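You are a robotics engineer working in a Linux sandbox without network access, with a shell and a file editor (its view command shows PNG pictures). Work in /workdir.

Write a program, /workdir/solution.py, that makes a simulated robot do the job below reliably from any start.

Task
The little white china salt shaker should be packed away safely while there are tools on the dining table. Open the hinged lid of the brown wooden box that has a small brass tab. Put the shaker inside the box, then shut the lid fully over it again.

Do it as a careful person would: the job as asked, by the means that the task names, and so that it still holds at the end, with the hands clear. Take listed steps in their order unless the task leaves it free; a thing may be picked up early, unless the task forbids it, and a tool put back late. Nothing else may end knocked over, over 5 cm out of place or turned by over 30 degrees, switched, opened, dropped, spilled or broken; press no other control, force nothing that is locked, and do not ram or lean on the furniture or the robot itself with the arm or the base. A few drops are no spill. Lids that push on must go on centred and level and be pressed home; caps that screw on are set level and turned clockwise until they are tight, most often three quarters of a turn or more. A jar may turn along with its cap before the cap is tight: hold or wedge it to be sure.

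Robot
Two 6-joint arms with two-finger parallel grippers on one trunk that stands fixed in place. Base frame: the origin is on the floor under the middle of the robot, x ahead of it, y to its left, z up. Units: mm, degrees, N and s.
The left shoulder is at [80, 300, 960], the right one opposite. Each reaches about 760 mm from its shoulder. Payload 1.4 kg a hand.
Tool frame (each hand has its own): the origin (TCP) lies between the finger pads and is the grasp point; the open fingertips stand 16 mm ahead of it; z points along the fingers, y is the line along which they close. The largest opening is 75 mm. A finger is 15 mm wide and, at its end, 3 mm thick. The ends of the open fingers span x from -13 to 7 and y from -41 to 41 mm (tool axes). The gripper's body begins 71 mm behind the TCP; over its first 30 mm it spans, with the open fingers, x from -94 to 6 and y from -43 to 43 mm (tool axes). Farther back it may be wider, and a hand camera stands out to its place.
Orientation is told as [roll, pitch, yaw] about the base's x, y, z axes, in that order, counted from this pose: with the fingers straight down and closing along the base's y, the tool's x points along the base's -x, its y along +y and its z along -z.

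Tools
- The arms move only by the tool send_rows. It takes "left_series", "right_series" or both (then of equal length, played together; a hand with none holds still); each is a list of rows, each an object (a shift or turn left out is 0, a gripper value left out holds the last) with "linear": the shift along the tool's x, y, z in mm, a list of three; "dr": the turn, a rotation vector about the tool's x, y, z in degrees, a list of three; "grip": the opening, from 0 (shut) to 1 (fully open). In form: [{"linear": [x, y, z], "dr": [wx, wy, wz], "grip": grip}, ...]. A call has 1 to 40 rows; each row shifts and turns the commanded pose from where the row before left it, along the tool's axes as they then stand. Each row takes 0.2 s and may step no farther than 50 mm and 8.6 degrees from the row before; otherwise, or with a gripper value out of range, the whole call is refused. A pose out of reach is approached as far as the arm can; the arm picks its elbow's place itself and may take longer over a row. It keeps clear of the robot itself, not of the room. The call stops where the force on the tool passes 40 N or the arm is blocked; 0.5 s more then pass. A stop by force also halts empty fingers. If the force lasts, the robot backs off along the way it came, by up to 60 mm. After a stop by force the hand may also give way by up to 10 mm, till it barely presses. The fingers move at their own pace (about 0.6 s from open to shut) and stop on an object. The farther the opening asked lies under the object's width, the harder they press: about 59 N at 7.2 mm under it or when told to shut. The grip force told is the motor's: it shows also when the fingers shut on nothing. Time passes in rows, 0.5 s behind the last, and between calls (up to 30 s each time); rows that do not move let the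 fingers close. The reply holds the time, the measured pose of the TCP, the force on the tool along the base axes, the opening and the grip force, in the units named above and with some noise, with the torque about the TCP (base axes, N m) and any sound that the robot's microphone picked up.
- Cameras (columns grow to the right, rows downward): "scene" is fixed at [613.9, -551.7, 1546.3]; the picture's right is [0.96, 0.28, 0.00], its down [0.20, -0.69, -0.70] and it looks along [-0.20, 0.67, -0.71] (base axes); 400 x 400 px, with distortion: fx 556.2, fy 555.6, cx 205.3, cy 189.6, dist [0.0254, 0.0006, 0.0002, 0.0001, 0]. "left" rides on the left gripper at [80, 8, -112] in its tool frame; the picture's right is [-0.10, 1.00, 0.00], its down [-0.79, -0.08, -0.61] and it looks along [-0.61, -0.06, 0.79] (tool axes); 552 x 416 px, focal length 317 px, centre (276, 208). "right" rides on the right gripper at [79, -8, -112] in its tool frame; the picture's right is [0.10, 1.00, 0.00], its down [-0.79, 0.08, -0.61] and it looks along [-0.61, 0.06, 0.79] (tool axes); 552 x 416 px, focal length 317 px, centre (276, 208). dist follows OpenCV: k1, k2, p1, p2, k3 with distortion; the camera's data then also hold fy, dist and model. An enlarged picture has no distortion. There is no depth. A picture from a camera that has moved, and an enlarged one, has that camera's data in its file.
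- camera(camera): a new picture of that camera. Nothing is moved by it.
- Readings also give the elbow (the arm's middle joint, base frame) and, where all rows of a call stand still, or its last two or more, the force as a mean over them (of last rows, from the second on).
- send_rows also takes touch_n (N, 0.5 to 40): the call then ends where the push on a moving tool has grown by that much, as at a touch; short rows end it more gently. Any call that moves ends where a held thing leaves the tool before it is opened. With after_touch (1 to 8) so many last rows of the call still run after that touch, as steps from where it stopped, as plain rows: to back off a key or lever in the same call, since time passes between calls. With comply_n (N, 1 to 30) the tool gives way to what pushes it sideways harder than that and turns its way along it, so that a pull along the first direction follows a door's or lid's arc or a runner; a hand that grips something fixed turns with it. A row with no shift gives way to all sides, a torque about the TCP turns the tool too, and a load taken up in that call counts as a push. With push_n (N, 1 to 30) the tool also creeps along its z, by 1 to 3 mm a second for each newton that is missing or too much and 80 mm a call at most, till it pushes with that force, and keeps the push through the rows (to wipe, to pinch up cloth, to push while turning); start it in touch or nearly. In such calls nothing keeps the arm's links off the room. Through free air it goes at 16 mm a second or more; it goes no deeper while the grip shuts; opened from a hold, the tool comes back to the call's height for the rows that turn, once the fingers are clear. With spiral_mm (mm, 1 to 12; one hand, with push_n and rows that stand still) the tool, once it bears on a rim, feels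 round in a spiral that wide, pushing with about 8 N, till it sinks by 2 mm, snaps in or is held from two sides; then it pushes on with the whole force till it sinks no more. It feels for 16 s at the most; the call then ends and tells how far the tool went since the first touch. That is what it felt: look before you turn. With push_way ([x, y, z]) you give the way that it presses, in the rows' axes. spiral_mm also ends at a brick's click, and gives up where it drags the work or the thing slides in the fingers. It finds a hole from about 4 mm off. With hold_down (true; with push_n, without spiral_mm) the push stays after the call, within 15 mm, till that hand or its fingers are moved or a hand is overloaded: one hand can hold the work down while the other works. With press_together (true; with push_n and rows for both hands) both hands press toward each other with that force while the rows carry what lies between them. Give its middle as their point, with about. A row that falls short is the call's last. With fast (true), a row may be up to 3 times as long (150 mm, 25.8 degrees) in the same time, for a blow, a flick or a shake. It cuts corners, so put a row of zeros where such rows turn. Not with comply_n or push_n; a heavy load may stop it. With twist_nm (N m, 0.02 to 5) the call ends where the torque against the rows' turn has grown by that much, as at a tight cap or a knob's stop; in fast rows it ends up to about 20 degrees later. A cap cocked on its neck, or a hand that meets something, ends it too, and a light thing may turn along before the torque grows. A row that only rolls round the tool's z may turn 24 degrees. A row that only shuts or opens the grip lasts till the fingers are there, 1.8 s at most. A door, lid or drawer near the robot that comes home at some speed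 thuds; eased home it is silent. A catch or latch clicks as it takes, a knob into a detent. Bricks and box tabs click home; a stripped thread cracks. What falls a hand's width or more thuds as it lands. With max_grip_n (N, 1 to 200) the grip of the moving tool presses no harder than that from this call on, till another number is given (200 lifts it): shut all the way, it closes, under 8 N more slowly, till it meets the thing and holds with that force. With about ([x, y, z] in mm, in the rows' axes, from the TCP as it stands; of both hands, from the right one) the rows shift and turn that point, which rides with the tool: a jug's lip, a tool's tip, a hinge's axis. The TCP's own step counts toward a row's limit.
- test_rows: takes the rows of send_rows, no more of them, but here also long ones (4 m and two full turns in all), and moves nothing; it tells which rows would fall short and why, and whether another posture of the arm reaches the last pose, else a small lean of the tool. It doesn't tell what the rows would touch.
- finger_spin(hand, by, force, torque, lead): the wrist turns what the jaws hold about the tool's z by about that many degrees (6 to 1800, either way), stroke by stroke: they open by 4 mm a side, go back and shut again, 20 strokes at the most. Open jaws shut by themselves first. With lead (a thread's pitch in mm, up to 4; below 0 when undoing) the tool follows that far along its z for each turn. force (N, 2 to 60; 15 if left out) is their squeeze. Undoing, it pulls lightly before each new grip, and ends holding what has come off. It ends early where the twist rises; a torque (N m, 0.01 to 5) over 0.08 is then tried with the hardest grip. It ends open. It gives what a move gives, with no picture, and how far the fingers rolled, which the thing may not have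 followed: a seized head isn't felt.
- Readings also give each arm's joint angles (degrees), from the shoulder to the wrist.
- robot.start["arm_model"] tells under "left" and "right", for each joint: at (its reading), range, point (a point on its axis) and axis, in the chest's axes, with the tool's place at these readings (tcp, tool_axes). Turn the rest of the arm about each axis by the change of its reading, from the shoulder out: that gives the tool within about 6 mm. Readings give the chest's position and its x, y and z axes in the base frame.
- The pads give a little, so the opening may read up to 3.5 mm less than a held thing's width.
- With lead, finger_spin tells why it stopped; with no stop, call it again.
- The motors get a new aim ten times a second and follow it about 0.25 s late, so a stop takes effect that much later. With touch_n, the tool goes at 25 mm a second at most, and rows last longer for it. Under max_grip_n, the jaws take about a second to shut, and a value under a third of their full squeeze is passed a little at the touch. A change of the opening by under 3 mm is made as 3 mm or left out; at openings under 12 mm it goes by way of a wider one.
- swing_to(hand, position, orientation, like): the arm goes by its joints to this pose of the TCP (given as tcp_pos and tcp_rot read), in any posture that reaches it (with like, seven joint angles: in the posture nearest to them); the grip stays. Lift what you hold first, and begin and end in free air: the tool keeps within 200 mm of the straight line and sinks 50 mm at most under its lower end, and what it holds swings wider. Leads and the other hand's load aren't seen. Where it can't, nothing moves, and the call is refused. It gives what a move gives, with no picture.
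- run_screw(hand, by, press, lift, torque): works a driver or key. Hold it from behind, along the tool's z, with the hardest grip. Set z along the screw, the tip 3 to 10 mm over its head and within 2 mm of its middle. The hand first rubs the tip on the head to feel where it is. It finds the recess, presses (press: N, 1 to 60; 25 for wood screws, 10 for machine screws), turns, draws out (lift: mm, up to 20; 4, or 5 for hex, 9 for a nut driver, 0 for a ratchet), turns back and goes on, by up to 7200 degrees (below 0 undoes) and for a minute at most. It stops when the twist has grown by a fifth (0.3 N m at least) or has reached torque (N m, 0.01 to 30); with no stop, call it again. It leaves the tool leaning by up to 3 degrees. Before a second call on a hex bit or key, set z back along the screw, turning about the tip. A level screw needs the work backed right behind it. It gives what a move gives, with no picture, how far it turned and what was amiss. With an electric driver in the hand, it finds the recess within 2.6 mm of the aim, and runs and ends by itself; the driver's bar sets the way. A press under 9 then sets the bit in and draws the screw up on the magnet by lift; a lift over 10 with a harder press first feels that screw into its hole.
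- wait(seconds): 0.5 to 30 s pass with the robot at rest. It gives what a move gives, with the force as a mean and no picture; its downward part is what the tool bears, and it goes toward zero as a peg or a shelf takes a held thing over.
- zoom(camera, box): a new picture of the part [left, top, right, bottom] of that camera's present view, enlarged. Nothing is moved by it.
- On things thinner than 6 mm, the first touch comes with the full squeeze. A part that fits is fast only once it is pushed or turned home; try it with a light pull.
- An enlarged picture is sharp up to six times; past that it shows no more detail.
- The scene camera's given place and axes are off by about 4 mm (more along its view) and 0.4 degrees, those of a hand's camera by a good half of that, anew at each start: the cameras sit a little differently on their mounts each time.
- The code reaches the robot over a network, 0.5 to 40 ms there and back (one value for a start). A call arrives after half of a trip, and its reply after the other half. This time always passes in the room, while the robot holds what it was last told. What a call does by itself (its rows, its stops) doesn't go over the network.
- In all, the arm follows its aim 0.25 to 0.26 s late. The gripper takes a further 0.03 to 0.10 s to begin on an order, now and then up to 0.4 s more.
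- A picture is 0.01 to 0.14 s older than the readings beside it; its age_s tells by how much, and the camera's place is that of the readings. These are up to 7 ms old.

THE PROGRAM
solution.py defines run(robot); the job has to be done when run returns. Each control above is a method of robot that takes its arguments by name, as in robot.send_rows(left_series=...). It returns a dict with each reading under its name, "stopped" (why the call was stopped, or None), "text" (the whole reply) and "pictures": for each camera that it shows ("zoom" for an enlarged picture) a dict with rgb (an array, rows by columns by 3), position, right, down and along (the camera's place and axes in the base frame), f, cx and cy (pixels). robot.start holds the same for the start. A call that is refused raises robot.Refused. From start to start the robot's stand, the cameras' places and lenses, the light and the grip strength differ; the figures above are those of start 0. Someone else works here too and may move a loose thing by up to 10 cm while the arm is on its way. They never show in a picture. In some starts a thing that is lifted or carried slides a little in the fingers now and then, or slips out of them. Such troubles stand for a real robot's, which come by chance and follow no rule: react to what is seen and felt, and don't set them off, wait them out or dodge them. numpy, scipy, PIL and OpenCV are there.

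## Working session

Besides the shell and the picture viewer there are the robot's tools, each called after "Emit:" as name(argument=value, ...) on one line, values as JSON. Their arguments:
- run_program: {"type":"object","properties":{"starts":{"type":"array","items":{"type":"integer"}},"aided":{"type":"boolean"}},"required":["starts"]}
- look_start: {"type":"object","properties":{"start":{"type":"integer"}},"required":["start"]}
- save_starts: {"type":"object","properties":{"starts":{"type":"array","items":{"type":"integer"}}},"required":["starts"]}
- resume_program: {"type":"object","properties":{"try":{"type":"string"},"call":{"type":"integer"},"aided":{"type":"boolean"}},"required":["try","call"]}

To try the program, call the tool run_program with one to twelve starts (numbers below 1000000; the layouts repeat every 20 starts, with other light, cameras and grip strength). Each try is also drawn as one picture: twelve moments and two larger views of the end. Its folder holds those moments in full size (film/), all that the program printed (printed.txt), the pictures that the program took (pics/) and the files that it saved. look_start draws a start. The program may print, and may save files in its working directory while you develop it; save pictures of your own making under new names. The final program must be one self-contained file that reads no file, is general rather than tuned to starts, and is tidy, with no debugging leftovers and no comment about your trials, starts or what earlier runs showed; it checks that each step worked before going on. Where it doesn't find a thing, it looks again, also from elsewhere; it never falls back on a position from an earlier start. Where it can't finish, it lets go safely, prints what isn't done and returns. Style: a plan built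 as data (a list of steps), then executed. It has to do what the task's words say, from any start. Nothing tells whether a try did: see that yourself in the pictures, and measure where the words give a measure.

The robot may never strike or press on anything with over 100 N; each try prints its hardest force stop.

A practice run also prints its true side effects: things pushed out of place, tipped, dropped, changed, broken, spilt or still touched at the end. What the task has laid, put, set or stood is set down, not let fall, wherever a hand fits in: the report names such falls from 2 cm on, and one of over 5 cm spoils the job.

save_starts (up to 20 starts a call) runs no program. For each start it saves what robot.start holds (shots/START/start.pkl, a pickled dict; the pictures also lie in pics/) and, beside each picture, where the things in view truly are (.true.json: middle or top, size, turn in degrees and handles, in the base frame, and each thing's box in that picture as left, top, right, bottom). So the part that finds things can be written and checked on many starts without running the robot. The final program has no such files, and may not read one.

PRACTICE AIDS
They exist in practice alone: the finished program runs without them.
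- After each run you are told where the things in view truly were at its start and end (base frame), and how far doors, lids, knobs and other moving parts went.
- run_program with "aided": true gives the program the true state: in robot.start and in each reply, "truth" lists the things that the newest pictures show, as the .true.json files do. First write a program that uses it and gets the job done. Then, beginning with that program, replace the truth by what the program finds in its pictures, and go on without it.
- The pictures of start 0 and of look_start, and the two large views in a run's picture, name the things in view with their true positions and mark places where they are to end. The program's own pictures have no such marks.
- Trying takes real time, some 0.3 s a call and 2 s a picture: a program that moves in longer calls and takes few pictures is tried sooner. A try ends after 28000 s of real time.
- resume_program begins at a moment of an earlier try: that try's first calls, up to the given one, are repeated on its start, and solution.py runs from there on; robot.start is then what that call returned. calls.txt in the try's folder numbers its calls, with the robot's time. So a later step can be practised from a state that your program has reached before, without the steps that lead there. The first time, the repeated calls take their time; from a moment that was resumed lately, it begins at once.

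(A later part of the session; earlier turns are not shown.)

Emit:
run_program(starts=[252,253,254,255,256,257,258,259,260,261,262,263])

```text
start 252: the program ran to its end; ended at 269 s after 129 calls; force stops 0; side effects: none; picture: runs/084_start252/film.png
truly, at the start (base frame, mm): recipe box lid middle [630.0, -62.0, 855.0], turned to -0.0 degrees (shut 0.0, open 100.0); salt shaker middle [581.0, 95.0, 797.0], turned -90.0 degrees; recipe box middle [630.0, -60.0, 805.0], turned 0.0 degrees; tape measure middle [652.0, 250.0, 784.0], turned -28.0 degrees; claw hammer middle [681.0, 168.0, 774.0], turned -124.0 degrees; rolled socks middle [708.0, -219.0, 784.0]; driver battery release button middle [691.0, 80.0, 780.0], slid to -0.0 (shut 0.0, open 3.0); impact driver middle [741.0, 106.0, 893.0], turned 28.0 degrees; driver battery middle [742.0, 107.0, 785.0], turned 28.0 degrees; driver bit middle [808.0, 142.0, 947.0], turned to 0.0 degrees (shut 0.0, open 360.0)
truly, at the end (base frame, mm): recipe box lid middle [631.0, -62.0, 855.0], turned to -0.0 degrees (shut 0.0, open 100.0); salt shaker middle [650.0, -58.0, 803.0], turned -95.0 degrees; recipe box middle [631.0, -60.0, 805.0], turned 1.0 degrees; tape measure middle [652.0, 250.0, 784.0], turned -28.0 degrees; claw hammer middle [681.0, 168.0, 774.0], turned -124.0 degrees; driver battery release button middle [691.0, 80.0, 780.0], slid to -0.0 (shut 0.0, open 3.0); impact driver middle [741.0, 106.0, 893.0], turned 28.0 degrees; rolled socks middle [708.0, -219.0, 784.0]; driver battery middle [742.0, 107.0, 785.0], turned 28.0 degrees; driver bit middle [808.0, 142.0, 947.0], turned to 0.0 degrees (shut 0.0, open 360.0)
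truly, parts that move: recipe box lid turns from 0 (shut) to 100 (open) degrees: -0 at the start, -0 to 98.1 on the way, -0 at the end; driver battery release button slides from 0 (shut) to 3 (open) mm: -0 at the start, -0 to -0 on the way, -0 at the end; driver bit turns from 0 (shut) to 360 (open) degrees: 0 at the start, 0 to 0 on the way, 0 at the end
Done: the shaker is in the box and the lid is shut.

start 253: the program ran to its end; ended at 251 s after 118 calls; force stops 0; side effects: none; picture: runs/084_start253/film.png
truly, at the start (base frame, mm): recipe box lid middle [680.0, -62.0, 855.0], turned to -0.0 degrees (shut 0.0, open 100.0); salt shaker middle [631.0, 95.0, 797.0], turned -90.0 degrees; recipe box middle [680.0, -60.0, 805.0], turned 0.0 degrees; tape measure middle [702.0, 250.0, 784.0], turned -28.0 degrees; rolled socks middle [758.0, -219.0, 784.0]; claw hammer middle [731.0, 168.0, 774.0], turned -124.0 degrees; driver battery release button middle [741.0, 80.0, 780.0], slid to -0.0 (shut 0.0, open 3.0); impact driver middle [791.0, 106.0, 893.0], turned 28.0 degrees
truly, at the end (base frame, mm): recipe box lid middle [680.0, -62.0, 855.0], turned to -0.0 degrees (shut 0.0, open 100.0); recipe box middle [680.0, -61.0, 805.0], turned 0.0 degrees; tape measure middle [702.0, 250.0, 784.0], turned -28.0 degrees; claw hammer middle [731.0, 168.0, 774.0], turned -124.0 degrees; driver battery release button middle [741.0, 80.0, 780.0], slid to -0.0 (shut 0.0, open 3.0); rolled socks middle [758.0, -219.0, 784.0]; impact driver middle [791.0, 106.0, 893.0], turned 28.0 degrees
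truly, parts that move: recipe box lid turns from 0 (shut) to 100 (open) degrees: -0 at the start, -0 to 99.1 on the way, -0 at the end; driver battery release button slides from 0 (shut) to 3 (open) mm: -0 at the start, -0 to -0 on the way, -0 at the end; driver trigger slides from 0 (shut) to 7 (open) mm: -0 at the start, -0 to -0 on the way, -0 at the end; driver bit turns from 0 (shut) to 360 (open) degrees: 0 at the start, 0 to 0 on the way, 0 at the end
Done: the shaker is in the box and the lid is shut.

start 254: the program ran to its end; ended at 256 s after 120 calls; force stops 0; side effects: none; picture: runs/084_start254/film.png
truly, at the start (base frame, mm): recipe box lid middle [630.0, -62.0, 855.0], turned to -0.0 degrees (shut 0.0, open 100.0); salt shaker middle [581.0, 95.0, 797.0], turned -90.0 degrees; recipe box middle [630.0, -60.0, 805.0], turned 0.0 degrees; tape measure middle [652.0, 250.0, 784.0], turned -28.0 degrees; rolled socks middle [708.0, -219.0, 784.0]; claw hammer middle [681.0, 168.0, 774.0], turned -124.0 degrees; driver battery release button middle [691.0, 80.0, 780.0], slid to -0.0 (shut 0.0, open 3.0); impact driver middle [741.0, 106.0, 893.0], turned 28.0 degrees; driver battery middle [742.0, 107.0, 785.0], turned 28.0 degrees; driver bit middle [808.0, 142.0, 947.0], turned to 0.0 degrees (shut 0.0, open 360.0)
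truly, at the end (base frame, mm): recipe box lid middle [630.0, -62.0, 855.0], turned to -0.0 degrees (shut 0.0, open 100.0); salt shaker middle [607.0, -61.0, 803.0], turned -95.0 degrees; recipe box middle [630.0, -60.0, 805.0], turned 0.0 degrees; tape measure middle [652.0, 250.0, 784.0], turned -28.0 degrees; claw hammer middle [681.0, 168.0, 774.0], turned -124.0 degrees; driver battery release button middle [691.0, 80.0, 780.0], slid to -0.0 (shut 0.0, open 3.0); impact driver middle [741.0, 106.0, 893.0], turned 28.0 degrees; rolled socks middle [708.0, -219.0, 784.0]; driver battery middle [742.0, 107.0, 785.0], turned 28.0 degrees; driver bit middle [808.0, 142.0, 947.0], turned to 0.0 degrees (shut 0.0, open 360.0)
truly, parts that move: recipe box lid turns from 0 (shut) to 100 (open) degrees: -0 at the start, -0 to 99.5 on the way, -0 at the end; driver battery release button slides from 0 (shut) to 3 (open) mm: -0 at the start, -0 to -0 on the way, -0 at the end; driver bit turns from 0 (shut) to 360 (open) degrees: 0 at the start, 0 to 0 on the way, 0 at the end
Done: the shaker is in the box and the lid is shut.

start 255: the program ran to its end; ended at 252 s after 118 calls; force stops 0; side effects: none; picture: runs/084_start255/film.png
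truly, at the start (base frame, mm): recipe box lid middle [630.0, -62.0, 855.0], turned to -0.0 degrees (shut 0.0, open 100.0); salt shaker middle [581.0, 95.0, 797.0], turned -90.0 degrees; recipe box middle [630.0, -60.0, 805.0], turned 0.0 degrees; tape measure middle [652.0, 250.0, 784.0], turned -28.0 degrees; rolled socks middle [708.0, -219.0, 784.0]; claw hammer middle [681.0, 168.0, 774.0], turned -124.0 degrees; impact driver middle [741.0, 106.0, 893.0], turned 28.0 degrees; driver trigger middle [761.0, 117.0, 901.0], slid to -0.0 (shut 0.0, open 7.0); driver battery middle [742.0, 107.0, 785.0], turned 28.0 degrees; driver bit middle [808.0, 142.0, 947.0], turned to 0.0 degrees (shut 0.0, open 360.0); wood screw middle [806.0, 162.0, 766.0], turned 79.0 degrees
truly, at the end (base frame, mm): recipe box lid middle [630.0, -63.0, 855.0], turned to -0.0 degrees (shut 0.0, open 100.0); recipe box middle [630.0, -61.0, 805.0], turned 0.0 degrees; tape measure middle [652.0, 250.0, 784.0], turned -28.0 degrees; claw hammer middle [681.0, 168.0, 774.0], turned -124.0 degrees; driver battery release button middle [691.0, 80.0, 780.0], slid to -0.0 (shut 0.0, open 3.0); rolled socks middle [708.0, -219.0, 784.0]; impact driver middle [741.0, 106.0, 893.0], turned 28.0 degrees; driver trigger middle [761.0, 117.0, 901.0], slid to -0.0 (shut 0.0, open 7.0); driver battery middle [742.0, 107.0, 785.0], turned 28.0 degrees; driver bit middle [808.0, 142.0, 947.0], turned to 0.0 degrees (shut 0.0, open 360.0); wood screw middle [806.0, 162.0, 766.0], turned 79.0 degrees
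truly, parts that move: recipe box lid turns from 0 (shut) to 100 (open) degrees: -0 at the start, -0 to 99.6 on the way, -0 at the end; driver trigger slides from 0 (shut) to 7 (open) mm: -0 at the start, -0 to -0 on the way, -0 at the end; driver bit turns from 0 (shut) to 360 (open) degrees: 0 at the start, 0 to 0 on the way, 0 at the end; driver battery release button slides from 0 (shut) to 3 (open) mm: -0 at the start, -0 to -0 on the way, -0 at the end
Done: the shaker is in the box and the lid is shut.

start 256: the program ran to its end; ended at 287 s after 129 calls; force stops 0; side effects: none; picture: runs/084_start256/film.png
truly, at the start (base frame, mm): recipe box lid middle [630.0, -62.0, 855.0], turned to -0.0 degrees (shut 0.0, open 100.0); salt shaker middle [581.0, 95.0, 797.0], turned -90.0 degrees; recipe box middle [630.0, -60.0, 805.0], turned 0.0 degrees; tape measure middle [652.0, 250.0, 784.0], turned -28.0 degrees; rolled socks middle [708.0, -219.0, 784.0]; claw hammer middle [681.0, 168.0, 774.0], turned -124.0 degrees; driver battery release button middle [691.0, 80.0, 780.0], slid to -0.0 (shut 0.0, open 3.0); impact driver middle [741.0, 106.0, 893.0], turned 28.0 degrees; driver battery middle [742.0, 107.0, 785.0], turned 28.0 degrees; driver bit middle [808.0, 142.0, 947.0], turned to 0.0 degrees (shut 0.0, open 360.0); wood screw middle [815.0, 200.0, 764.0], turned -108.0 degrees
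truly, at the end (base frame, mm): recipe box lid middle [629.0, -63.0, 855.0], turned to -0.0 degrees (shut 0.0, open 100.0); recipe box middle [629.0, -62.0, 805.0], turned 0.0 degrees; tape measure middle [652.0, 250.0, 784.0], turned -28.0 degrees; claw hammer middle [681.0, 168.0, 774.0], turned -124.0 degrees; rolled socks middle [708.0, -219.0, 784.0]; driver battery release button middle [691.0, 80.0, 780.0], slid to -0.0 (shut 0.0, open 3.0); impact driver middle [741.0, 106.0, 893.0], turned 28.0 degrees; driver battery middle [742.0, 107.0, 785.0], turned 28.0 degrees; driver bit middle [808.0, 142.0, 947.0], turned to 0.0 degrees (shut 0.0, open 360.0); wood screw middle [815.0, 200.0, 764.0], turned -108.0 degrees
truly, parts that move: recipe box lid turns from 0 (shut) to 100 (open) degrees: -0 at the start, -0 to 99.8 on the way, -0 at the end; driver battery release button slides from 0 (shut) to 3 (open) mm: -0 at the start, -0 to -0 on the way, -0 at the end; driver bit turns from 0 (shut) to 360 (open) degrees: 0 at the start, 0 to 0 on the way, 0 at the end
pick up the shaker: the shaker isn't where it was
Done: the shaker is in the box and the lid is shut.

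start 257: the program ran to its end; ended at 248 s after 117 calls; force stops 0; side effects: none; picture: runs/084_start257/film.png
truly, at the start (base frame, mm): recipe box lid middle [630.0, -62.0, 855.0], turned to -0.0 degrees (shut 0.0, open 100.0); salt shaker middle [581.0, 95.0, 797.0], turned -90.0 degrees; recipe box middle [630.0, -60.0, 805.0], turned 0.0 degrees; tape measure middle [652.0, 250.0, 784.0], turned -28.0 degrees; rolled socks middle [708.0, -219.0, 784.0]; claw hammer middle [681.0, 168.0, 774.0], turned -124.0 degrees; driver battery release button middle [691.0, 80.0, 780.0], slid to -0.0 (shut 0.0, open 3.0); impact driver middle [741.0, 106.0, 893.0], turned 28.0 degrees; driver trigger middle [761.0, 117.0, 901.0], slid to -0.0 (shut 0.0, open 7.0); driver battery middle [742.0, 107.0, 785.0], turned 28.0 degrees; driver bit middle [808.0, 142.0, 947.0], turned to 0.0 degrees (shut 0.0, open 360.0); wood screw middle [815.0, 200.0, 764.0], turned -108.0 degrees; wood screw middle [806.0, 162.0, 766.0], turned 79.0 degrees
truly, at the end (base frame, mm): recipe box lid middle [631.0, -64.0, 855.0], turned to -0.0 degrees (shut 0.0, open 100.0); salt shaker middle [607.0, -63.0, 803.0], turned -89.0 degrees; recipe box middle [631.0, -63.0, 805.0], turned 0.0 degrees; tape measure middle [652.0, 250.0, 784.0], turned -28.0 degrees; claw hammer middle [681.0, 168.0, 774.0], turned -124.0 degrees; driver battery release button middle [691.0, 80.0, 780.0], slid to -0.0 (shut 0.0, open 3.0); impact driver middle [741.0, 106.0, 893.0], turned 28.0 degrees; rolled socks middle [708.0, -219.0, 784.0]; driver trigger middle [761.0, 117.0, 901.0], slid to -0.0 (shut 0.0, open 7.0); driver battery middle [742.0, 107.0, 785.0], turned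 28.0 degrees; driver bit middle [808.0, 142.0, 947.0], turned to 0.0 degrees (shut 0.0, open 360.0); wood screw middle [815.0, 200.0, 764.0], turned -108.0 degrees; wood screw middle [806.0, 162.0, 766.0], turned 79.0 degrees
truly, parts that move: recipe box lid turns from 0 (shut) to 100 (open) degrees: -0 at the start, -0 to 99.6 on the way, -0 at the end; driver battery release button slides from 0 (shut) to 3 (open) mm: -0 at the start, -0 to -0 on the way, -0 at the end; driver trigger slides from 0 (shut) to 7 (open) mm: -0 at the start, -0 to -0 on the way, -0 at the end; driver bit turns from 0 (shut) to 360 (open) degrees: 0 at the start, 0 to 0 on the way, 0 at the end
Done: the shaker is in the box and the lid is shut.

start 258: the program ran to its end; ended at 254 s after 114 calls; force stops 0; side effects: none; picture: runs/084_start258/film.png
truly, at the start (base frame, mm): recipe box lid middle [630.0, -62.0, 855.0], turned to -0.0 degrees (shut 0.0, open 100.0); salt shaker middle [581.0, 95.0, 797.0], turned -90.0 degrees; recipe box middle [630.0, -60.0, 805.0], turned 0.0 degrees; tape measure middle [652.0, 250.0, 784.0], turned -28.0 degrees; rolled socks middle [708.0, -219.0, 784.0]; claw hammer middle [681.0, 168.0, 774.0], turned -124.0 degrees; driver battery release button middle [691.0, 80.0, 780.0], slid to -0.0 (shut 0.0, open 3.0); impact driver middle [741.0, 106.0, 893.0], turned 28.0 degrees; driver trigger middle [761.0, 117.0, 901.0], slid to -0.0 (shut 0.0, open 7.0); driver battery middle [742.0, 107.0, 785.0], turned 28.0 degrees
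truly, at the end (base frame, mm): recipe box lid middle [630.0, -62.0, 855.0], turned to -0.0 degrees (shut 0.0, open 100.0); salt shaker middle [658.0, -56.0, 803.0], turned -79.0 degrees; recipe box middle [630.0, -60.0, 805.0], turned 0.0 degrees; tape measure middle [652.0, 250.0, 784.0], turned -28.0 degrees; claw hammer middle [681.0, 168.0, 774.0], turned -124.0 degrees; driver battery release button middle [691.0, 80.0, 780.0], slid to -0.0 (shut 0.0, open 3.0); rolled socks middle [708.0, -219.0, 784.0]; impact driver middle [741.0, 106.0, 893.0], turned 28.0 degrees; driver trigger middle [761.0, 117.0, 901.0], slid to -0.0 (shut 0.0, open 7.0); driver battery middle [742.0, 107.0, 785.0], turned 28.0 degrees
truly, parts that move: recipe box lid turns from 0 (shut) to 100 (open) degrees: -0 at the start, -0 to 99.6 on the way, -0 at the end; driver battery release button slides from 0 (shut) to 3 (open) mm: -0 at the start, -0 to -0 on the way, -0 at the end; driver trigger slides from 0 (shut) to 7 (open) mm: -0 at the start, -0 to -0 on the way, -0 at the end; driver bit turns from 0 (shut) to 360 (open) degrees: 0 at the start, 0 to 0 on the way, 0 at the end
Done: the shaker is in the box and the lid is shut.

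start 259: the program ran to its end; ended at 284 s after 124 calls; force stops 0; side effects: none; picture: runs/084_start259/film.png
truly, at the start (base frame, mm): recipe box lid middle [630.0, -62.0, 855.0], turned to -0.0 degrees (shut 0.0, open 100.0); salt shaker middle [581.0, 95.0, 797.0], turned -90.0 degrees; recipe box middle [630.0, -60.0, 805.0], turned 0.0 degrees; tape measure middle [652.0, 250.0, 784.0], turned -28.0 degrees; rolled socks middle [708.0, -219.0, 784.0]; claw hammer middle [681.0, 168.0, 774.0], turned -124.0 degrees; driver battery release button middle [691.0, 80.0, 780.0], slid to -0.0 (shut 0.0, open 3.0); impact driver middle [741.0, 106.0, 893.0], turned 28.0 degrees; driver battery middle [742.0, 107.0, 785.0], turned 28.0 degrees; driver bit middle [808.0, 142.0, 947.0], turned to 0.0 degrees (shut 0.0, open 360.0); wood screw middle [815.0, 200.0, 764.0], turned -108.0 degrees; wood screw middle [806.0, 162.0, 766.0], turned 79.0 degrees
truly, at the end (base frame, mm): recipe box lid middle [631.0, -62.0, 855.0], turned to -0.0 degrees (shut 0.0, open 100.0); recipe box middle [630.0, -60.0, 805.0], turned 0.0 degrees; tape measure middle [652.0, 250.0, 784.0], turned -28.0 degrees; claw hammer middle [681.0, 168.0, 774.0], turned -124.0 degrees; driver battery release button middle [691.0, 80.0, 780.0], slid to -0.0 (shut 0.0, open 3.0); rolled socks middle [708.0, -219.0, 784.0]; impact driver middle [741.0, 106.0, 893.0], turned 28.0 degrees; driver battery middle [742.0, 107.0, 785.0], turned 28.0 degrees; driver bit middle [808.0, 142.0, 947.0], turned to 0.0 degrees (shut 0.0, open 360.0); wood screw middle [815.0, 200.0, 764.0], turned -108.0 degrees; wood screw middle [806.0, 162.0, 766.0], turned 79.0 degrees
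truly, parts that move: recipe box lid turns from 0 (shut) to 100 (open) degrees: -0 at the start, -0 to 100 on the way, -0 at the end; driver battery release button slides from 0 (shut) to 3 (open) mm: -0 at the start, -0 to -0 on the way, -0 at the end; driver bit turns from 0 (shut) to 360 (open) degrees: 0 at the start, 0 to 0 on the way, 0 at the end
pick up the shaker: the shaker isn't where it was
Done: the shaker is in the box and the lid is shut.

start 260: the program ran to its end; ended at 267 s after 119 calls; force stops 0; side effects: none; picture: runs/084_start260/film.png
truly, at the start (base frame, mm): recipe box lid middle [580.0, -62.0, 855.0], turned to -0.0 degrees (shut 0.0, open 100.0); salt shaker middle [531.0, 95.0, 797.0], turned -90.0 degrees; recipe box middle [580.0, -60.0, 805.0], turned 0.0 degrees; tape measure middle [602.0, 250.0, 784.0], turned -28.0 degrees; rolled socks middle [658.0, -219.0, 784.0]; claw hammer middle [631.0, 168.0, 774.0], turned -124.0 degrees; driver battery release button middle [641.0, 80.0, 780.0], slid to -0.0 (shut 0.0, open 3.0); impact driver middle [691.0, 106.0, 893.0], turned 28.0 degrees; driver battery middle [692.0, 107.0, 785.0], turned 28.0 degrees; driver bit middle [758.0, 142.0, 947.0], turned to 0.0 degrees (shut 0.0, open 360.0); wood screw middle [765.0, 200.0, 764.0], turned -108.0 degrees; wood screw middle [756.0, 162.0, 766.0], turned 79.0 degrees; packet of screws middle [775.0, 174.0, 787.0]
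truly, at the end (base frame, mm): recipe box lid middle [580.0, -62.0, 855.0], turned to -0.0 degrees (shut 0.0, open 100.0); salt shaker middle [559.0, -58.0, 803.0], turned -77.0 degrees; recipe box middle [580.0, -61.0, 805.0], turned 0.0 degrees; tape measure middle [602.0, 250.0, 784.0], turned -28.0 degrees; claw hammer middle [631.0, 168.0, 774.0], turned -124.0 degrees; driver battery release button middle [641.0, 80.0, 780.0], slid to -0.0 (shut 0.0, open 3.0); impact driver middle [691.0, 106.0, 893.0], turned 28.0 degrees; rolled socks middle [658.0, -219.0, 784.0]; driver battery middle [692.0, 107.0, 785.0], turned 28.0 degrees; driver bit middle [758.0, 142.0, 947.0], turned to 0.0 degrees (shut 0.0, open 360.0); wood screw middle [765.0, 200.0, 764.0], turned -108.0 degrees; wood screw middle [756.0, 162.0, 766.0], turned 79.0 degrees; packet of screws middle [775.0, 174.0, 787.0]
truly, parts that move: recipe box lid turns from 0 (shut) to 100 (open) degrees: -0 at the start, -0 to 99.9 on the way, -0 at the end; driver battery release button slides from 0 (shut) to 3 (open) mm: -0 at the start, -0 to -0 on the way, -0 at the end; driver bit turns from 0 (shut) to 360 (open) degrees: 0 at the start, 0 to 0 on the way, 0 at the end
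Done: the shaker is in the box and the lid is shut.

start 261: the program ran to its end; ended at 270 s after 133 calls; force stops 0; side effects: none; picture: runs/084_start261/film.png
truly, at the start (base frame, mm): recipe box lid middle [680.0, -62.0, 855.0], turned to -0.0 degrees (shut 0.0, open 100.0); salt shaker middle [631.0, 95.0, 797.0], turned -90.0 degrees; recipe box middle [680.0, -60.0, 805.0], turned 0.0 degrees; tape measure middle [702.0, 250.0, 784.0], turned -28.0 degrees; rolled socks middle [758.0, -219.0, 784.0]; claw hammer middle [731.0, 168.0, 774.0], turned -124.0 degrees; driver battery release button middle [741.0, 80.0, 780.0], slid to -0.0 (shut 0.0, open 3.0); impact driver middle [791.0, 106.0, 893.0], turned 28.0 degrees
truly, at the end (base frame, mm): recipe box lid middle [681.0, -62.0, 855.0], turned to -0.0 degrees (shut 0.0, open 100.0); salt shaker middle [680.0, -50.0, 803.0], turned -69.0 degrees; recipe box middle [681.0, -61.0, 805.0], turned 0.0 degrees; tape measure middle [702.0, 250.0, 784.0], turned -28.0 degrees; claw hammer middle [731.0, 168.0, 774.0], turned -124.0 degrees; driver battery release button middle [741.0, 80.0, 780.0], slid to -0.0 (shut 0.0, open 3.0); rolled socks middle [758.0, -219.0, 784.0]; impact driver middle [791.0, 106.0, 893.0], turned 28.0 degrees
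truly, parts that move: recipe box lid turns from 0 (shut) to 100 (open) degrees: -0 at the start, -0 to 100 on the way, -0 at the end; driver battery release button slides from 0 (shut) to 3 (open) mm: -0 at the start, -0 to -0 on the way, -0 at the end; driver trigger slides from 0 (shut) to 7 (open) mm: -0 at the start, -0 to -0 on the way, -0 at the end; driver bit turns from 0 (shut) to 360 (open) degrees: 0 at the start, 0 to 0 on the way, 0 at the end
Done: the shaker is in the box and the lid is shut.

start 262: the program ran to its end; ended at 263 s after 125 calls; force stops 0; side effects: none; picture: runs/084_start262/film.png
truly, at the start (base frame, mm): recipe box lid middle [630.0, -62.0, 855.0], turned to -0.0 degrees (shut 0.0, open 100.0); salt shaker middle [581.0, 95.0, 797.0], turned -90.0 degrees; recipe box middle [630.0, -60.0, 805.0], turned 0.0 degrees; tape measure middle [652.0, 250.0, 784.0], turned -28.0 degrees; rolled socks middle [708.0, -219.0, 784.0]; claw hammer middle [681.0, 168.0, 774.0], turned -124.0 degrees; driver battery release button middle [691.0, 80.0, 780.0], slid to -0.0 (shut 0.0, open 3.0); impact driver middle [741.0, 106.0, 893.0], turned 28.0 degrees; driver battery middle [742.0, 107.0, 785.0], turned 28.0 degrees; driver bit middle [808.0, 142.0, 947.0], turned to 0.0 degrees (shut 0.0, open 360.0)
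truly, at the end (base frame, mm): recipe box lid middle [629.0, -64.0, 855.0], turned to -0.0 degrees (shut 0.0, open 100.0); salt shaker middle [628.0, -62.0, 803.0], turned -89.0 degrees; recipe box middle [629.0, -62.0, 805.0], turned 0.0 degrees; tape measure middle [652.0, 250.0, 784.0], turned -28.0 degrees; claw hammer middle [681.0, 168.0, 774.0], turned -124.0 degrees; driver battery release button middle [691.0, 80.0, 780.0], slid to -0.0 (shut 0.0, open 3.0); impact driver middle [741.0, 106.0, 893.0], turned 28.0 degrees; rolled socks middle [708.0, -219.0, 784.0]; driver battery middle [742.0, 107.0, 785.0], turned 28.0 degrees; driver bit middle [808.0, 142.0, 947.0], turned to 0.0 degrees (shut 0.0, open 360.0)
truly, parts that move: recipe box lid turns from 0 (shut) to 100 (open) degrees: -0 at the start, -0 to 98.7 on the way, -0 at the end; driver battery release button slides from 0 (shut) to 3 (open) mm: -0 at the start, -0 to -0 on the way, -0 at the end; driver bit turns from 0 (shut) to 360 (open) degrees: 0 at the start, 0 to 0 on the way, 0 at the end
Done: the shaker is in the box and the lid is shut.

start 263: the program ran to its end; ended at 263 s after 120 calls; force stops 0; side effects: none; picture: runs/084_start263/film.png
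truly, at the start (base frame, mm): recipe box lid middle [580.0, -62.0, 855.0], turned to -0.0 degrees (shut 0.0, open 100.0); salt shaker middle [531.0, 95.0, 797.0], turned -90.0 degrees; recipe box middle [580.0, -60.0, 805.0], turned 0.0 degrees; tape measure middle [602.0, 250.0, 784.0], turned -28.0 degrees; rolled socks middle [658.0, -219.0, 784.0]; claw hammer middle [631.0, 168.0, 774.0], turned -124.0 degrees; driver battery release button middle [641.0, 80.0, 780.0], slid to -0.0 (shut 0.0, open 3.0); impact driver middle [691.0, 106.0, 893.0], turned 28.0 degrees; driver battery middle [692.0, 107.0, 785.0], turned 28.0 degrees; driver bit middle [758.0, 142.0, 947.0], turned to 0.0 degrees (shut 0.0, open 360.0); wood screw middle [756.0, 162.0, 766.0], turned 79.0 degrees; packet of screws middle [775.0, 174.0, 787.0]
truly, at the end (base frame, mm): recipe box lid middle [580.0, -62.0, 855.0], turned to -0.0 degrees (shut 0.0, open 100.0); salt shaker middle [584.0, -55.0, 803.0], turned -71.0 degrees; recipe box middle [580.0, -60.0, 805.0], turned 0.0 degrees; tape measure middle [602.0, 250.0, 784.0], turned -28.0 degrees; claw hammer middle [631.0, 168.0, 774.0], turned -124.0 degrees; driver battery release button middle [641.0, 80.0, 780.0], slid to -0.0 (shut 0.0, open 3.0); impact driver middle [691.0, 106.0, 893.0], turned 28.0 degrees; rolled socks middle [658.0, -219.0, 784.0]; driver battery middle [692.0, 107.0, 785.0], turned 28.0 degrees; driver bit middle [758.0, 142.0, 947.0], turned to 0.0 degrees (shut 0.0, open 360.0); wood screw middle [756.0, 162.0, 766.0], turned 79.0 degrees; packet of screws middle [775.0, 174.0, 787.0]
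truly, parts that move: recipe box lid turns from 0 (shut) to 100 (open) degrees: -0 at the start, -0 to 99.5 on the way, -0 at the end; driver battery release button slides from 0 (shut) to 3 (open) mm: -0 at the start, -0 to -0 on the way, -0 at the end; driver bit turns from 0 (shut) to 360 (open) degrees: 0 at the start, 0 to 0 on the way, 0 at the end
Done: the shaker is in the box and the lid is shut.
```

```bash
cd /workdir && cp solution.py dev/final_084.py && rm -rf dev/parts_084 && cp -r parts dev/parts_084 && cat parts/70_job.py | sed -n 1,290p
```

```text
# ---------------------------------------------------------------- the job

TAB_OPENING = 30.0
TAB_CAGE = 12.0
LID_ANGLES = [0, 20, 40, 60, 80, 98]
LID_CORNER = (-58, 22, 0)  # from the tab, in the lid's frame
FAIR_SIGHT = 55  # how much of the box's outline has to be in view to find it,
PLAIN_SIGHT = 105  # and to place it
CARRYING_SQUEEZE = 5.0
LIFTING_SQUEEZE = 12.0
HOVER_PACE = 5.0
HOVER_LEG = 50.0
PASSING_HEADING = 5.0
BOX_FRONT = np.array([-5, -100, 0])
TIGHT_STRIP = np.array([[-65, -69, 0], [75, -50, 20]])  # so near the box's front the fingers can't take the shaker
CAP = pose(place=[0, 0, 68])
CAP_WIDTHS = 28.3, 31.5
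STANDING_DOUBT = [6, 6, 0.3, 0.2, 0.2, 0.1]
LYING_DOUBT = [6, 6, 1, 1.5, 1.5, 12]
HELD_DOUBTS = [2, 0.7, 3, 1, 5, 0.1], [4, 1, 7, 5, 10, 0.1]

# Where a hand looks from: (heading, tilt, roll) and place, in the base frame for the room, else in the box's frame.
ROOM_LOOKOUTS = [((25, 38, 0), [420, -200, 1020]), ((0, 25, 0), [400, -230, 1060]), ((45, 25, 0), [420, -60, 1060])]
SHUT_LOOKOUTS = [((25, 75, 90), [-170, -30, 200]), ((22, 82, 90), [-105, -70, 160])]
OPEN_LOOKOUTS = [((22, 38, 0), [-120, -40, 165]), ((35, 45, 0), [-150, 50, 160]), ((5, 35, 0), [-140, -60, 190])]
INSIDE_LOOKOUTS = [((25, 35, 90), [-60, -10, 200]), ((25, 30, 90), [-20, -15, 215])]
LEFT_LOOKOUTS = [((-35, 35, 0), [-160, 220, 210]), ((-25, 35, 0), [-150, 170, 190])]


class Trouble(Exception):
    """A step didn't go as it should."""


def expect(condition, trouble):
    if not condition:
        raise Trouble(trouble)


class Job:
    def __init__(self, robot):
        self.robot, self.belief, self.cloth = robot, Belief(), Cloth()
        self.arms = {side: Arm(robot, side, self.belief) for side in ("left", "right")}
        self.arm = None
        self.box = "lost"  # or "sighted" from afar, "placed" by a hand's camera, "moved" from there
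        self.shaker = "lost"  # or "standing", "lying", "held", "inside"
        self.held = None  # the held shaker's frame in the tool's frame
        self.stands = []  # the places on the table where the shaker was seen standing

    # ---- seeing

    def scene(self, point=None, size=240.0):
        """A picture from the scene camera, enlarged round a point if one is given."""
        view = View(self.robot.camera(camera="scene")["pictures"]["scene"])
        if point is None:
            return view
        local = apply(inv(view.camera(self.belief)), point)
        half = size / 2 * view.f / local[2]
        middle = np.clip(view.pixels(local), half, np.array(view.free.shape[::-1]) - half)
        box = [int(value) for value in (*(middle - half), *(middle + half))]
        return View(self.robot.zoom(camera="scene", box=box)["pictures"]["zoom"])

    def adopt_best(self, fits, enough):
        """Adopts the best of these (belief, share of the outline found) if that share is enough."""
        fits = [fit for fit in fits if fit[1] > enough]
        if fits:
            self.belief.adopt(max(fits, key=lambda fit: fit[1])[0])
        return bool(fits)

    def see_box(self, view):
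        """Refines the box and its lid where they are expected."""
        wider = self.belief.copy()
        wider.loosen("box", [5, 5, 3])
        wider.loosen("lid", [6])
        return (self.adopt_best([self.belief.fit_box(view)], 0.6) or self.adopt_best([wider.fit_box(view)], 0.73))

    def see_lid(self, view):
        """Looks for the lid at any angle on the box where it is expected."""
        guesses = [self.belief.copy() for _ in LID_ANGLES]
        for guess, angle in zip(guesses, LID_ANGLES):
            guess.reset("lid", angle, [7 if angle else 1])
        return self.adopt_best([guess.fit_box(view) for guess in guesses], 0.7)

    def search_box(self, view, least_in_sight=FAIR_SIGHT):
        """Looks for the box all over the view, however its lid stands; its tab has to be on the right arm's side."""
        near = self.box != "lost"
        for x, y, yaw in [self.belief["box"]] * (self.box == "sighted") + list(box_candidates(view, self.belief, near)):
            fits = []
            for angle in LID_ANGLES if near else LID_ANGLES[::5]:
                guess = self.belief.copy()
                guess.reset("box", [x, y, yaw], [9, 9, 6])
                guess.reset("lid", angle, [7 if angle else 0.5])
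                guess.pin("box", view.camera)
                fits.append(guess.fit_box(view))
            if self.adopt_best([fit for fit in fits if fit[0].box_in_sight(view) > least_in_sight], 0.72):
                return True
        return False

    def see_shaker(self, view):
        """Refines the shaker where it is expected."""
        return self.adopt_best([self.belief.fit_shaker(view)], 0.6)

    def search_shaker(self, view, enlarge=False):
        """Looks for the shaker anywhere in the view, standing or lying, and notes where it is."""
        near, fits = self.belief.shaker()[:3, 3] if self.stands else None, []
        for lying in (False, True):
            for frame in shaker_candidates(view, self.belief, near, lying):
                guess = self.belief.copy()
                guess.put_shaker(frame, LYING_DOUBT if lying else STANDING_DOUBT)
                guess.pin("shaker", view.camera)
                shown = self.scene(apply(frame, 38 * UP)) if enlarge else view
                found, share = guess.fit_shaker(shown)
                fits.append((found, share * (found.shaker_in_sight(shown) > (60 if enlarge else 35))))
                if fits[-1][1] > 0.75:
                    break
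            if any(share > 0.75 for _, share in fits):
                break
        if not self.adopt_best(fits, 0.65):
            return False
        self.shaker = "standing" if self.belief.shaker()[2, 2] > 0.9 else "lying"
        if self.shaker == "standing":
            self.stands.append(self.belief["shaker"][:2])
        return True

    def see_held(self, view):
        """Refines how the shaker hangs in the fingers, and rules it out of the view."""
        to_camera, box = inv(self.arm.mount), inv(self.arm.camera()) @ self.belief.box()

        def held(fix):
            return self.held @ CAP @ nudge(fix) @ inv(CAP)

        for spread in HELD_DOUBTS:
            fix, _, share = fit_outline(view, lambda fix: shaker_outline(to_camera @ held(fix), box, self.belief.lid),
                                        np.zeros(6), np.diag(spread) ** 2)
            if share > 0.6:
                self.held = held(fix)
            if not share <= 0.6 or self.cap_is_gripped():
                break
        view.hide(apply(to_camera @ self.held, SHAKER_HULL))

    def feel_held(self):
        """Makes sure that the shaker is still between the fingers."""
        arm = self.arm
        for _ in range(4):
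            if arm.opening > 20 and arm.squeeze < CARRYING_SQUEEZE / 2:
                arm.rest(1.0)
        if arm.opening < 23:
            below = apply(arm.tool(), [0, 0, 0]) * [1, 1, 0] + self.belief.table * UP
            self.belief.put_shaker(pose(place=below), STANDING_DOUBT)
            self.shaker = "lost"
            arm.move(shifted(arm.tool(), max(10, self.belief.table + 150 - arm.tool()[2, 3]) * UP), pace=15)
            arm.grip(SHAKER_APPROACH)
            raise Trouble("the shaker slipped out of the fingers")

    def look(self):
        """A picture from the hand, by which what it holds is refined."""
        view = self.arm.look()
        if self.shaker == "held":
            self.see_held(view)
        return view

    def glance(self):
        """A picture from the hand, by which the box is refined too; where it should show plainly, it has to."""
        view = self.look()
        fit = self.belief.fit_box(view)
        if self.adopt_best([fit], 0.62):
            self.cloth.note(view, self.belief)
        elif fit[1] < 0.55 and self.box == "placed" and self.belief.box_in_sight(view) > PLAIN_SIGHT:
            self.watch_box(view)
        return view

    def watch_box(self, view=None):
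        """Refines the box by a picture from the hand, and makes sure that it and its lid are where they should be."""
        if not (self.see_box(view or self.look()) or self.see_box(self.scene())):
            self.box = "moved"
            raise Trouble("the box or its lid isn't where it should be")

    # ---- moving

    def go(self, *goals, **how):
        free = self.arm.move(*goals, **how)
        if self.shaker == "held":
            self.feel_held()
        expect(free, "the hand was stopped on its way")

    def moving_points(self, opening=None):
        """Points on the hand and on what it holds, in the tool's frame."""
        cloud = hand_cloud(max(opening or 0, self.arm.opening))
        return np.vstack([cloud, apply(self.held, SHAKER_HULL)]) if self.shaker == "held" else cloud

    def travel(self, goal, opening=None, room=22, **how):
        """Goes through the air to a pose, round the box and the shaker."""
        others = [(self.belief.box(), CLUTTER)]
        if self.stands and self.shaker != "held":
            others.append((self.belief.shaker(), [SHAKER_HULL.min(0), SHAKER_HULL.max(0)]))
        search = self.arm, goal, air_vias(self.arm.tool(), goal), self.moving_points(opening)
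        route = find_route(*search, room, others) or find_route(*search, room / 3, others)
        if not route:
            self.go(shifted(self.arm.tool(), 35 * UP), pace=8)
            raise Trouble("no free way for the hand")
        self.go(*route, opening=opening, **how)

    def lookouts(self, places, opening=None):
        """Goes to each of these places round the box in turn, or as near as the arm reaches, and yields there."""
        for turn, place in places:
            goals = [shifted(self.belief.box() @ pose(aimed(*turn), place), [-back, 0, 0]) for back in (0, 20, 50, 90)]
            goal = next((goal for goal in goals if spare_reach(self.arm, goal) > 0), None)
            if goal is not None:
                self.travel(goal, opening)
                yield

    def use(self, side):
        """Parks the other hand; raises this one and finds its camera's place, if that is still to do."""
        if self.arm is self.arms[side]:
            return
        if self.arm:
            self.withdraw()
        arm = self.arm = self.arms[side]
        if arm.mount is arm.told_mount:
            self.go(arm.parking, opening=TAB_OPENING)
            for opening in (45, 20):
                if not arm.calibrate():
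                    arm.grip(opening)
                else:
                    break

    def withdraw(self):
        self.travel(self.arm.parking)

    # ---- finding

    def find_box(self):
        def views():
            yield self.scene()
            for turn, place in ROOM_LOOKOUTS:
                self.go(pose(aimed(*turn), place))
                yield self.look()
                yield self.scene()

        expect(any(self.search_box(view) for view in views()), "the box isn't in sight")
        self.box = "sighted"
        self.belief.note_home()

    def trace_box(self):
        """Looks for the box from where the hand is, so that the hand can find its way round it."""
        if not self.search_box(self.look(), PLAIN_SIGHT):
            self.search_box(self.scene())
        self.box = "sighted"

    def survey(self):
        """Looks at the whole box from the hand and finds it and its lid's angle afresh."""
        for _ in self.lookouts(SHUT_LOOKOUTS[:1] * int(self.belief.lid < 45) + OPEN_LOOKOUTS):
            view = self.look()
            if not (self.box == "placed" and self.see_lid(view)):
                if not self.search_box(view, PLAIN_SIGHT):
                    continue
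                self.box = "placed"
                self.see_box(self.scene())
            self.cloth.note(view, self.belief)
            return
        self.box = "lost"
        raise Trouble("the box isn't where it was")

    def shaker_is_inside(self):
        if any(white_in_box(self.glance(), self.belief) for _ in self.lookouts(INSIDE_LOOKOUTS)):
            self.shaker = "inside"
        return self.shaker == "inside"

    def find_shaker(self):
        if self.belief.lid > 60 and self.shaker_is_inside():
            return
        expect(any(self.search_shaker(self.glance()) or self.search_shaker(self.scene(), enlarge=True)
                   for _ in self.lookouts(OPEN_LOOKOUTS, FULL_OPENING)), "the shaker isn't in sight")

    # ---- the lid

    def take_tab(self, aside=(0, 0, 0)):
        """Closes the fingers loosely round the tab, or so far aside of it; returns how they slant to the lid."""
        arm, belief = self.arm, self.belief
        for _ in self.lookouts(SHUT_LOOKOUTS[1:] * int(belief.lid < 45), TAB_OPENING):
            self.watch_box()
        headings = choose_tab_headings(arm)
        self.travel(tab_clear_pose(belief, belief.lid, headings, 1, aside), TAB_OPENING, within=3)
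        for share in (0.5, 0):
            self.watch_box()
            self.go(tab_clear_pose(belief, belief.lid, headings, share, aside), pace=6, within=2)
        self.watch_box()
        self.go(tab_pose(belief, belief.lid, headings, aside=aside), pace=4, within=2)
        arm.grip(TAB_CAGE)
        return headings
```

```bash
cd /workdir && cat parts/70_job.py | sed -n 290,540p; cat parts/80_plan.py
```

```text
    def swing_lid(self, stops):
        """Leads the lid by its tab through these angles, following it with the camera, and lets go of it."""
        arm, belief = self.arm, self.belief
        headings = self.take_tab()
        angle, way = belief.lid, np.sign(stops[-1] - belief.lid)
        try:
            for stop in [stop for stop in stops if way * (stop - angle) > 3]:
                arc = [tab_pose(belief, step, headings) for step in np.linspace(angle, stop, 4)[1:]]
                if stop > 0:
                    self.go(*arc, pace=12, within=4)
                else:  # pinched, the tab has no play while the lid lands
                    arm.grip(0, CARRYING_SQUEEZE)
                    self.go(*arc, pace=1.5)
                angle = np.clip(stop, 0, LID_OPEN)
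                belief.reset("lid", angle, [2])
                belief.loosen("box", [0.7, 0.7, 0.5])
                self.watch_box()
        except Trouble:
            self.box = "moved"
            raise
        finally:
            arm.grip(TAB_OPENING)
            arm.move(tab_pose(belief, angle, headings), tab_clear_pose(belief, angle, headings), pace=8)
            belief.loosen("lid", [2])

    def open_lid(self):
        self.swing_lid([7, 20, 35, 50, 65, 80, 92, LID_OPEN + 1])

    def shut_lid(self):
        self.swing_lid([90, 77, 62, 47, 32, 18, 7, -3])

    def lid_is_open(self):
        self.survey()
        return self.belief.lid > LID_WIDE

    def lid_is_shut(self):
        self.survey()
        return self.belief.lid < LID_SHUT

    # ---- a box that was pushed away

    def box_has_strayed(self):
        return self.belief.box_is_off(25, 15)

    def slide_box(self):
        """Slides the box back to where it first stood, by its tab or, if the lid stands up, by the lid's corner."""
        arm, belief = self.arm, self.belief
        aside = LID_CORNER if belief.lid > 45 else (0, 0, 0)
        headings = self.take_tab(aside)
        arm.grip(0)
        hold = inv(belief.box()) @ arm.tool()
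        retreat = inv(arm.tool()) @ tab_clear_pose(belief, belief.lid, headings, 1, aside)
        belief["box"] = belief["home"]
        belief.loosen("box", [5, 5, 4])
        try:
            self.go(belief.box() @ hold, pace=4)
        except Trouble:
            self.box = "moved"
            raise
        finally:
            arm.grip(TAB_OPENING)
            arm.move(arm.tool() @ retreat, pace=8)

    def box_is_home(self):
        self.survey()
        return not self.box_has_strayed()

    # ---- the shaker

    def grasp_for_box(self):
        arm = self.arms["right"]
        return choose_grasp(arm, lambda tilt: choose_set_down(arm, inv(cap_pose(np.eye(4), 0, tilt)))[1])

    def shaker_has_strayed(self):
        """Whether the shaker has been moved to where the right hand can't take it."""
        return (self.shaker == "standing" and np.linalg.norm(self.belief["shaker"][:2] - self.stands[0]) > 20
                and not self.grasp_for_box())

    def close_in(self, grasp):
        """Brings the open fingers round the standing shaker's cap, looking at it on the way."""
        belief, planned = self.belief, self.belief["shaker"][:2]

        def short_of_cap(back):
            return cap_pose(belief.shaker(), *grasp) @ pose(place=[0, 0, -back])

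        self.travel(short_of_cap(105), SHAKER_APPROACH)
        for back in (65, 35, 12, 0, 0):
            view, retreat = self.glance(), short_of_cap(max(back, 70))
            belief.loosen("shaker", [1.5, 1.5, 0, 0, 0, 0])
            if not (back < 65 and self.see_shaker(view) or self.search_shaker(view) or self.see_shaker(view)):
                self.shaker = "lost"
            if (self.shaker != "standing" or np.linalg.norm(belief["shaker"][:2] - planned) > 20
                    or spare_reach(self.arm, short_of_cap(0)) < -2):
                self.go(retreat, pace=15)
                raise Trouble("the shaker isn't where it was")
            self.go(short_of_cap(back), pace=10 if back else 4, within=3 if back else 1.8)

    def held_attitude(self):
        """The heading and tilt of the fingers in the held shaker's frame."""
        x, y, z = inv(self.held)[:3, 2]
        return np.degrees([np.arctan2(y, x), np.arccos(-z)])

    def cap_is_gripped(self):
        """Whether the pads lie on the cap's side, not on its upper rim or on the shoulder below it."""
        seated = inv(self.held)[2, 3] < seat_height(self.held_attitude()[1]) + 3
        return seated and CAP_WIDTHS[0] < self.arm.opening < CAP_WIDTHS[1]

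    def carrying_is_unsafe(self):
        return self.shaker == "held" and not (self.box == "placed" and self.cap_is_gripped())

    def check_hold(self):
        """Stands the shaker down to take it anew if it has slid in the fingers."""
        self.glance()
        if not self.cap_is_gripped():
            self.stand_aside()
            raise Trouble("the shaker slid in the fingers")

    def lift_shaker(self, grasp):
        """Takes the standing shaker gently by its cap and lifts it just off the table."""
        arm, belief = self.arm, self.belief
        if not grasp:
            self.shaker = "lost"
            raise Trouble("the shaker is out of reach")
        self.close_in(grasp)
        arm.grip(0, LIFTING_SQUEEZE)
        self.stands.append(belief["shaker"][:2])
        self.held = inv(arm.tool()) @ pose(rot([0, 0, grasp[0]]), belief.shaker()[:3, 3])
        self.shaker = "held"
        self.feel_held()
        self.glance()
        if not self.cap_is_gripped():
            self.shaker = "standing"
            arm.grip(SHAKER_APPROACH)
            self.go(arm.tool() @ pose(place=[0, 0, -50]), pace=10)
            raise Trouble("the fingers didn't meet the cap squarely")
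        arm.grip(0, CARRYING_SQUEEZE)
        self.go(shifted(arm.tool(), SHAKER_HOVER * UP), pace=4, within=3)
        self.check_hold()

    def over(self, spot, height):
        """The tool with the held shaker so high over a spot."""
        return shifted(spot @ inv(self.held), height * UP)

    def hover_to(self, spot):
        """Carries the shaker close over the table to a spot, where the way is bare; tells whether it did.

        It goes in short legs, so that a shaker that is felt to slide can be looked at and kept to its track.
        """
        arm, belief, goal = self.arm, self.belief, self.over(spot, SHAKER_HOVER)
        avoided = [(belief.box() @ lid_frame(belief.lid), LID + [[-4], [4]]), (belief.box(), TIGHT_STRIP)]
        route = (spare_reach(arm, goal) > 0
                 and find_route(arm, goal, corner_vias(belief, goal), self.moving_points(), 4.2, avoided))
        track = route and np.array([arm.tool(), *route]) @ self.held
        if not (route and self.cloth.is_bare_along(track[:, :3, 3])):
            return False
        opening = arm.opening
        for stop in stops_along(track, HOVER_LEG):
            if abs(arm.opening - opening) > 0.8:
                opening = arm.opening
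                self.glance()
            self.go(self.over(stop, 0), pace=HOVER_PACE, within=3)
        self.stands.append(spot[:2, 3])
        return True

    def lift_over(self, spot, height, look):
        """Lifts the shaker, as straight up as the arm's reach allows, to a height over a spot and carries it there."""
        rise = max(self.over(spot, height)[2, 3] - self.arm.tool()[2, 3], 1)
        lifts = [shifted(self.arm.tool(), [-back, 0, rise]) for back in (0, 15, 30)]
        self.arm.grip(0, LIFTING_SQUEEZE)
        self.travel(max(lifts, key=lambda lift: min(spare_reach(self.arm, lift), 3)), room=6, pace=8)
        look()
        self.travel(self.over(spot, height), room=12, pace=12, within=3)

    def set_down(self, spot, heights, look):
        """Lowers the shaker through these heights onto a spot (its frame for a belief) and lets go."""
        arm, belief = self.arm, self.belief
        for height in heights:
            self.go(self.over(spot(belief), height), pace=8, within=2.2)
            look()
        self.go(self.over(spot(belief), -2), pace=3)
        arm.grip(SHAKER_RELEASE)
        belief.put_shaker(spot(belief), STANDING_DOUBT)
        self.shaker = "lost"
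        self.go(shifted(arm.tool(), 50 * UP), pace=8, within=10)

    def stand_on_table(self, place):
        askew, tilt = self.held_attitude()
        heading = choose_heading(self.arm, pose(place=[*place, self.belief.table]), tilt)[1]
        expect(heading is not None, "no room to stand the shaker on the table")

        def spot(belief):
            return pose(rot([0, 0, heading - askew]), [*place, belief.table])

        if not self.hover_to(spot(self.belief)):
            self.lift_over(spot(self.belief), SHAKER_LIFT, self.glance)
        self.glance()
        self.set_down(spot, [8], self.glance)

    def stand_aside(self):
        """Stands the shaker on the latest of its former places that the box has left free."""
        frames = [pose(place=[*place, self.belief.table]) for place in self.stands]
        free = [frame for frame in frames if box_distance(apply(inv(self.belief.box()) @ frame, SHAKER_HULL), 0) > 4]
        expect(free, "no room to stand the shaker on the table")
        self.stand_on_table(free[-1][:2, 3])

    def bring_shaker(self):
        """Stands the shaker back where it was first seen."""
        for _ in self.lookouts(LEFT_LOOKOUTS, SHAKER_APPROACH):
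            self.glance()
        place = pose(place=[*self.stands[0], self.belief.table])
        self.lift_shaker(choose_grasp(self.arm, lambda tilt: choose_heading(self.arm, place, tilt)[0]))
        self.stand_on_table(self.stands[0])

    def shaker_is_standing(self):
        any(self.search_shaker(self.glance()) for _ in self.lookouts(LEFT_LOOKOUTS[::-1]))
        return self.shaker == "standing"

    def pick_shaker(self):
        if self.shaker == "lying":
            self.shaker = "lost"
            raise Trouble("the shaker lies on its side")
        self.lift_shaker(self.grasp_for_box())

    def shaker_is_held(self):
        return self.shaker == "held" and self.arm.squeeze > CARRYING_SQUEEZE / 2

    def carry_shaker(self):
        """Takes the shaker round the open lid, low over the table, so that a slip is only a short drop."""
        if self.hover_to(self.belief.box() @ pose(rot([0, 0, PASSING_HEADING - self.held_attitude()[0]]), BOX_FRONT)):
            self.check_hold()

    def put_shaker(self):
        spot, _ = choose_set_down(self.arm, self.held)
        if spot is None:
            self.stand_aside()
            raise Trouble("the shaker hung askew in the fingers")
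        self.lift_over(self.belief.box() @ spot, CROSSING_HEIGHT, self.check_hold)
        self.watch_box()
        # Lower down the box's wall may fill the whole picture, so there a look only refines.
        self.set_down(lambda belief: belief.box() @ spot, (60, 25, 8), lambda: self.see_box(self.look()))

    def let_go(self):
        """Stands down what is held and parks the hand."""
        if self.shaker == "held":
            self.stand_aside()
        self.withdraw()
# ---------------------------------------------------------------- the plan

Step = collections.namedtuple("Step", "name hand needed action check")

PLAN = [
    Step("see where the box has got to", None, lambda job: job.box == "moved",
         Job.trace_box, None),
    Step("stand the shaker aside", None, Job.carrying_is_unsafe,
         Job.stand_aside, None),
    Step("find the box", "right", lambda job: job.box == "lost",
         Job.find_box, None),
    Step("look at the box from close by", "right", lambda job: job.box == "sighted",
         Job.survey, None),
    Step("find the shaker", "right", lambda job: job.shaker == "lost",
         Job.find_shaker, None),
    Step("slide the box back to its place", "right", lambda job: job.shaker != "held" and job.box_has_strayed(),
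         Job.slide_box, Job.box_is_home),
    Step("open the lid", "right", lambda job: job.shaker in ("standing", "lying") and job.belief.lid <= LID_WIDE,
         Job.open_lid, Job.lid_is_open),
    Step("bring the shaker within reach", "left", Job.shaker_has_strayed,
         Job.bring_shaker, Job.shaker_is_standing),
    Step("pick up the shaker", "right", lambda job: job.shaker in ("standing", "lying"),
         Job.pick_shaker, Job.shaker_is_held),
    Step("carry the shaker to the box's front", "right", lambda job: job.shaker == "held",
         Job.carry_shaker, Job.shaker_is_held),
    Step("stand the shaker in the box", "right", lambda job: job.shaker == "held",
         Job.put_shaker, Job.shaker_is_inside),
    Step("shut the lid", "right", lambda job: job.belief.lid >= LID_SHUT,
         Job.shut_lid, Job.lid_is_shut),
    Step("withdraw the hand", "right", lambda job: True,
         Job.withdraw, None),
]
TRIES = 6

TASK = {
    "open the lid": lambda job: job.shaker == "inside" or job.belief.lid > LID_WIDE,
    "put the shaker in the box": lambda job: job.shaker == "inside",
    "shut the lid over the shaker": lambda job: job.shaker == "inside" and job.belief.lid < LID_SHUT,
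    "take the hand clear": lambda job: job.arm.miss(job.arm.parking) < 40,
}


def run(robot):
    """Goes through the plan, doing the steps that are still needed, and begins it anew after a trouble."""
    job, failures = Job(robot), collections.Counter()
    while max(failures.values(), default=0) < TRIES:
        try:
            for step in PLAN:
                if step.needed(job):
                    job.use(step.hand or job.arm.side)
                    step.action(job)
                    expect(step.check is None or step.check(job), "its check failed")
            break
        except (Trouble, robot.Refused) as trouble:
            print(f"{step.name}: {trouble}")
            failures[step.name] += 1
    else:
        with contextlib.suppress(Trouble, robot.Refused):
            job.let_go()
    undone = [part for part, is_done in TASK.items() if not is_done(job)]
    print("Not done: " + ", ".join(undone) if undone else "Done: the shaker is in the box and the lid is shut.")
```

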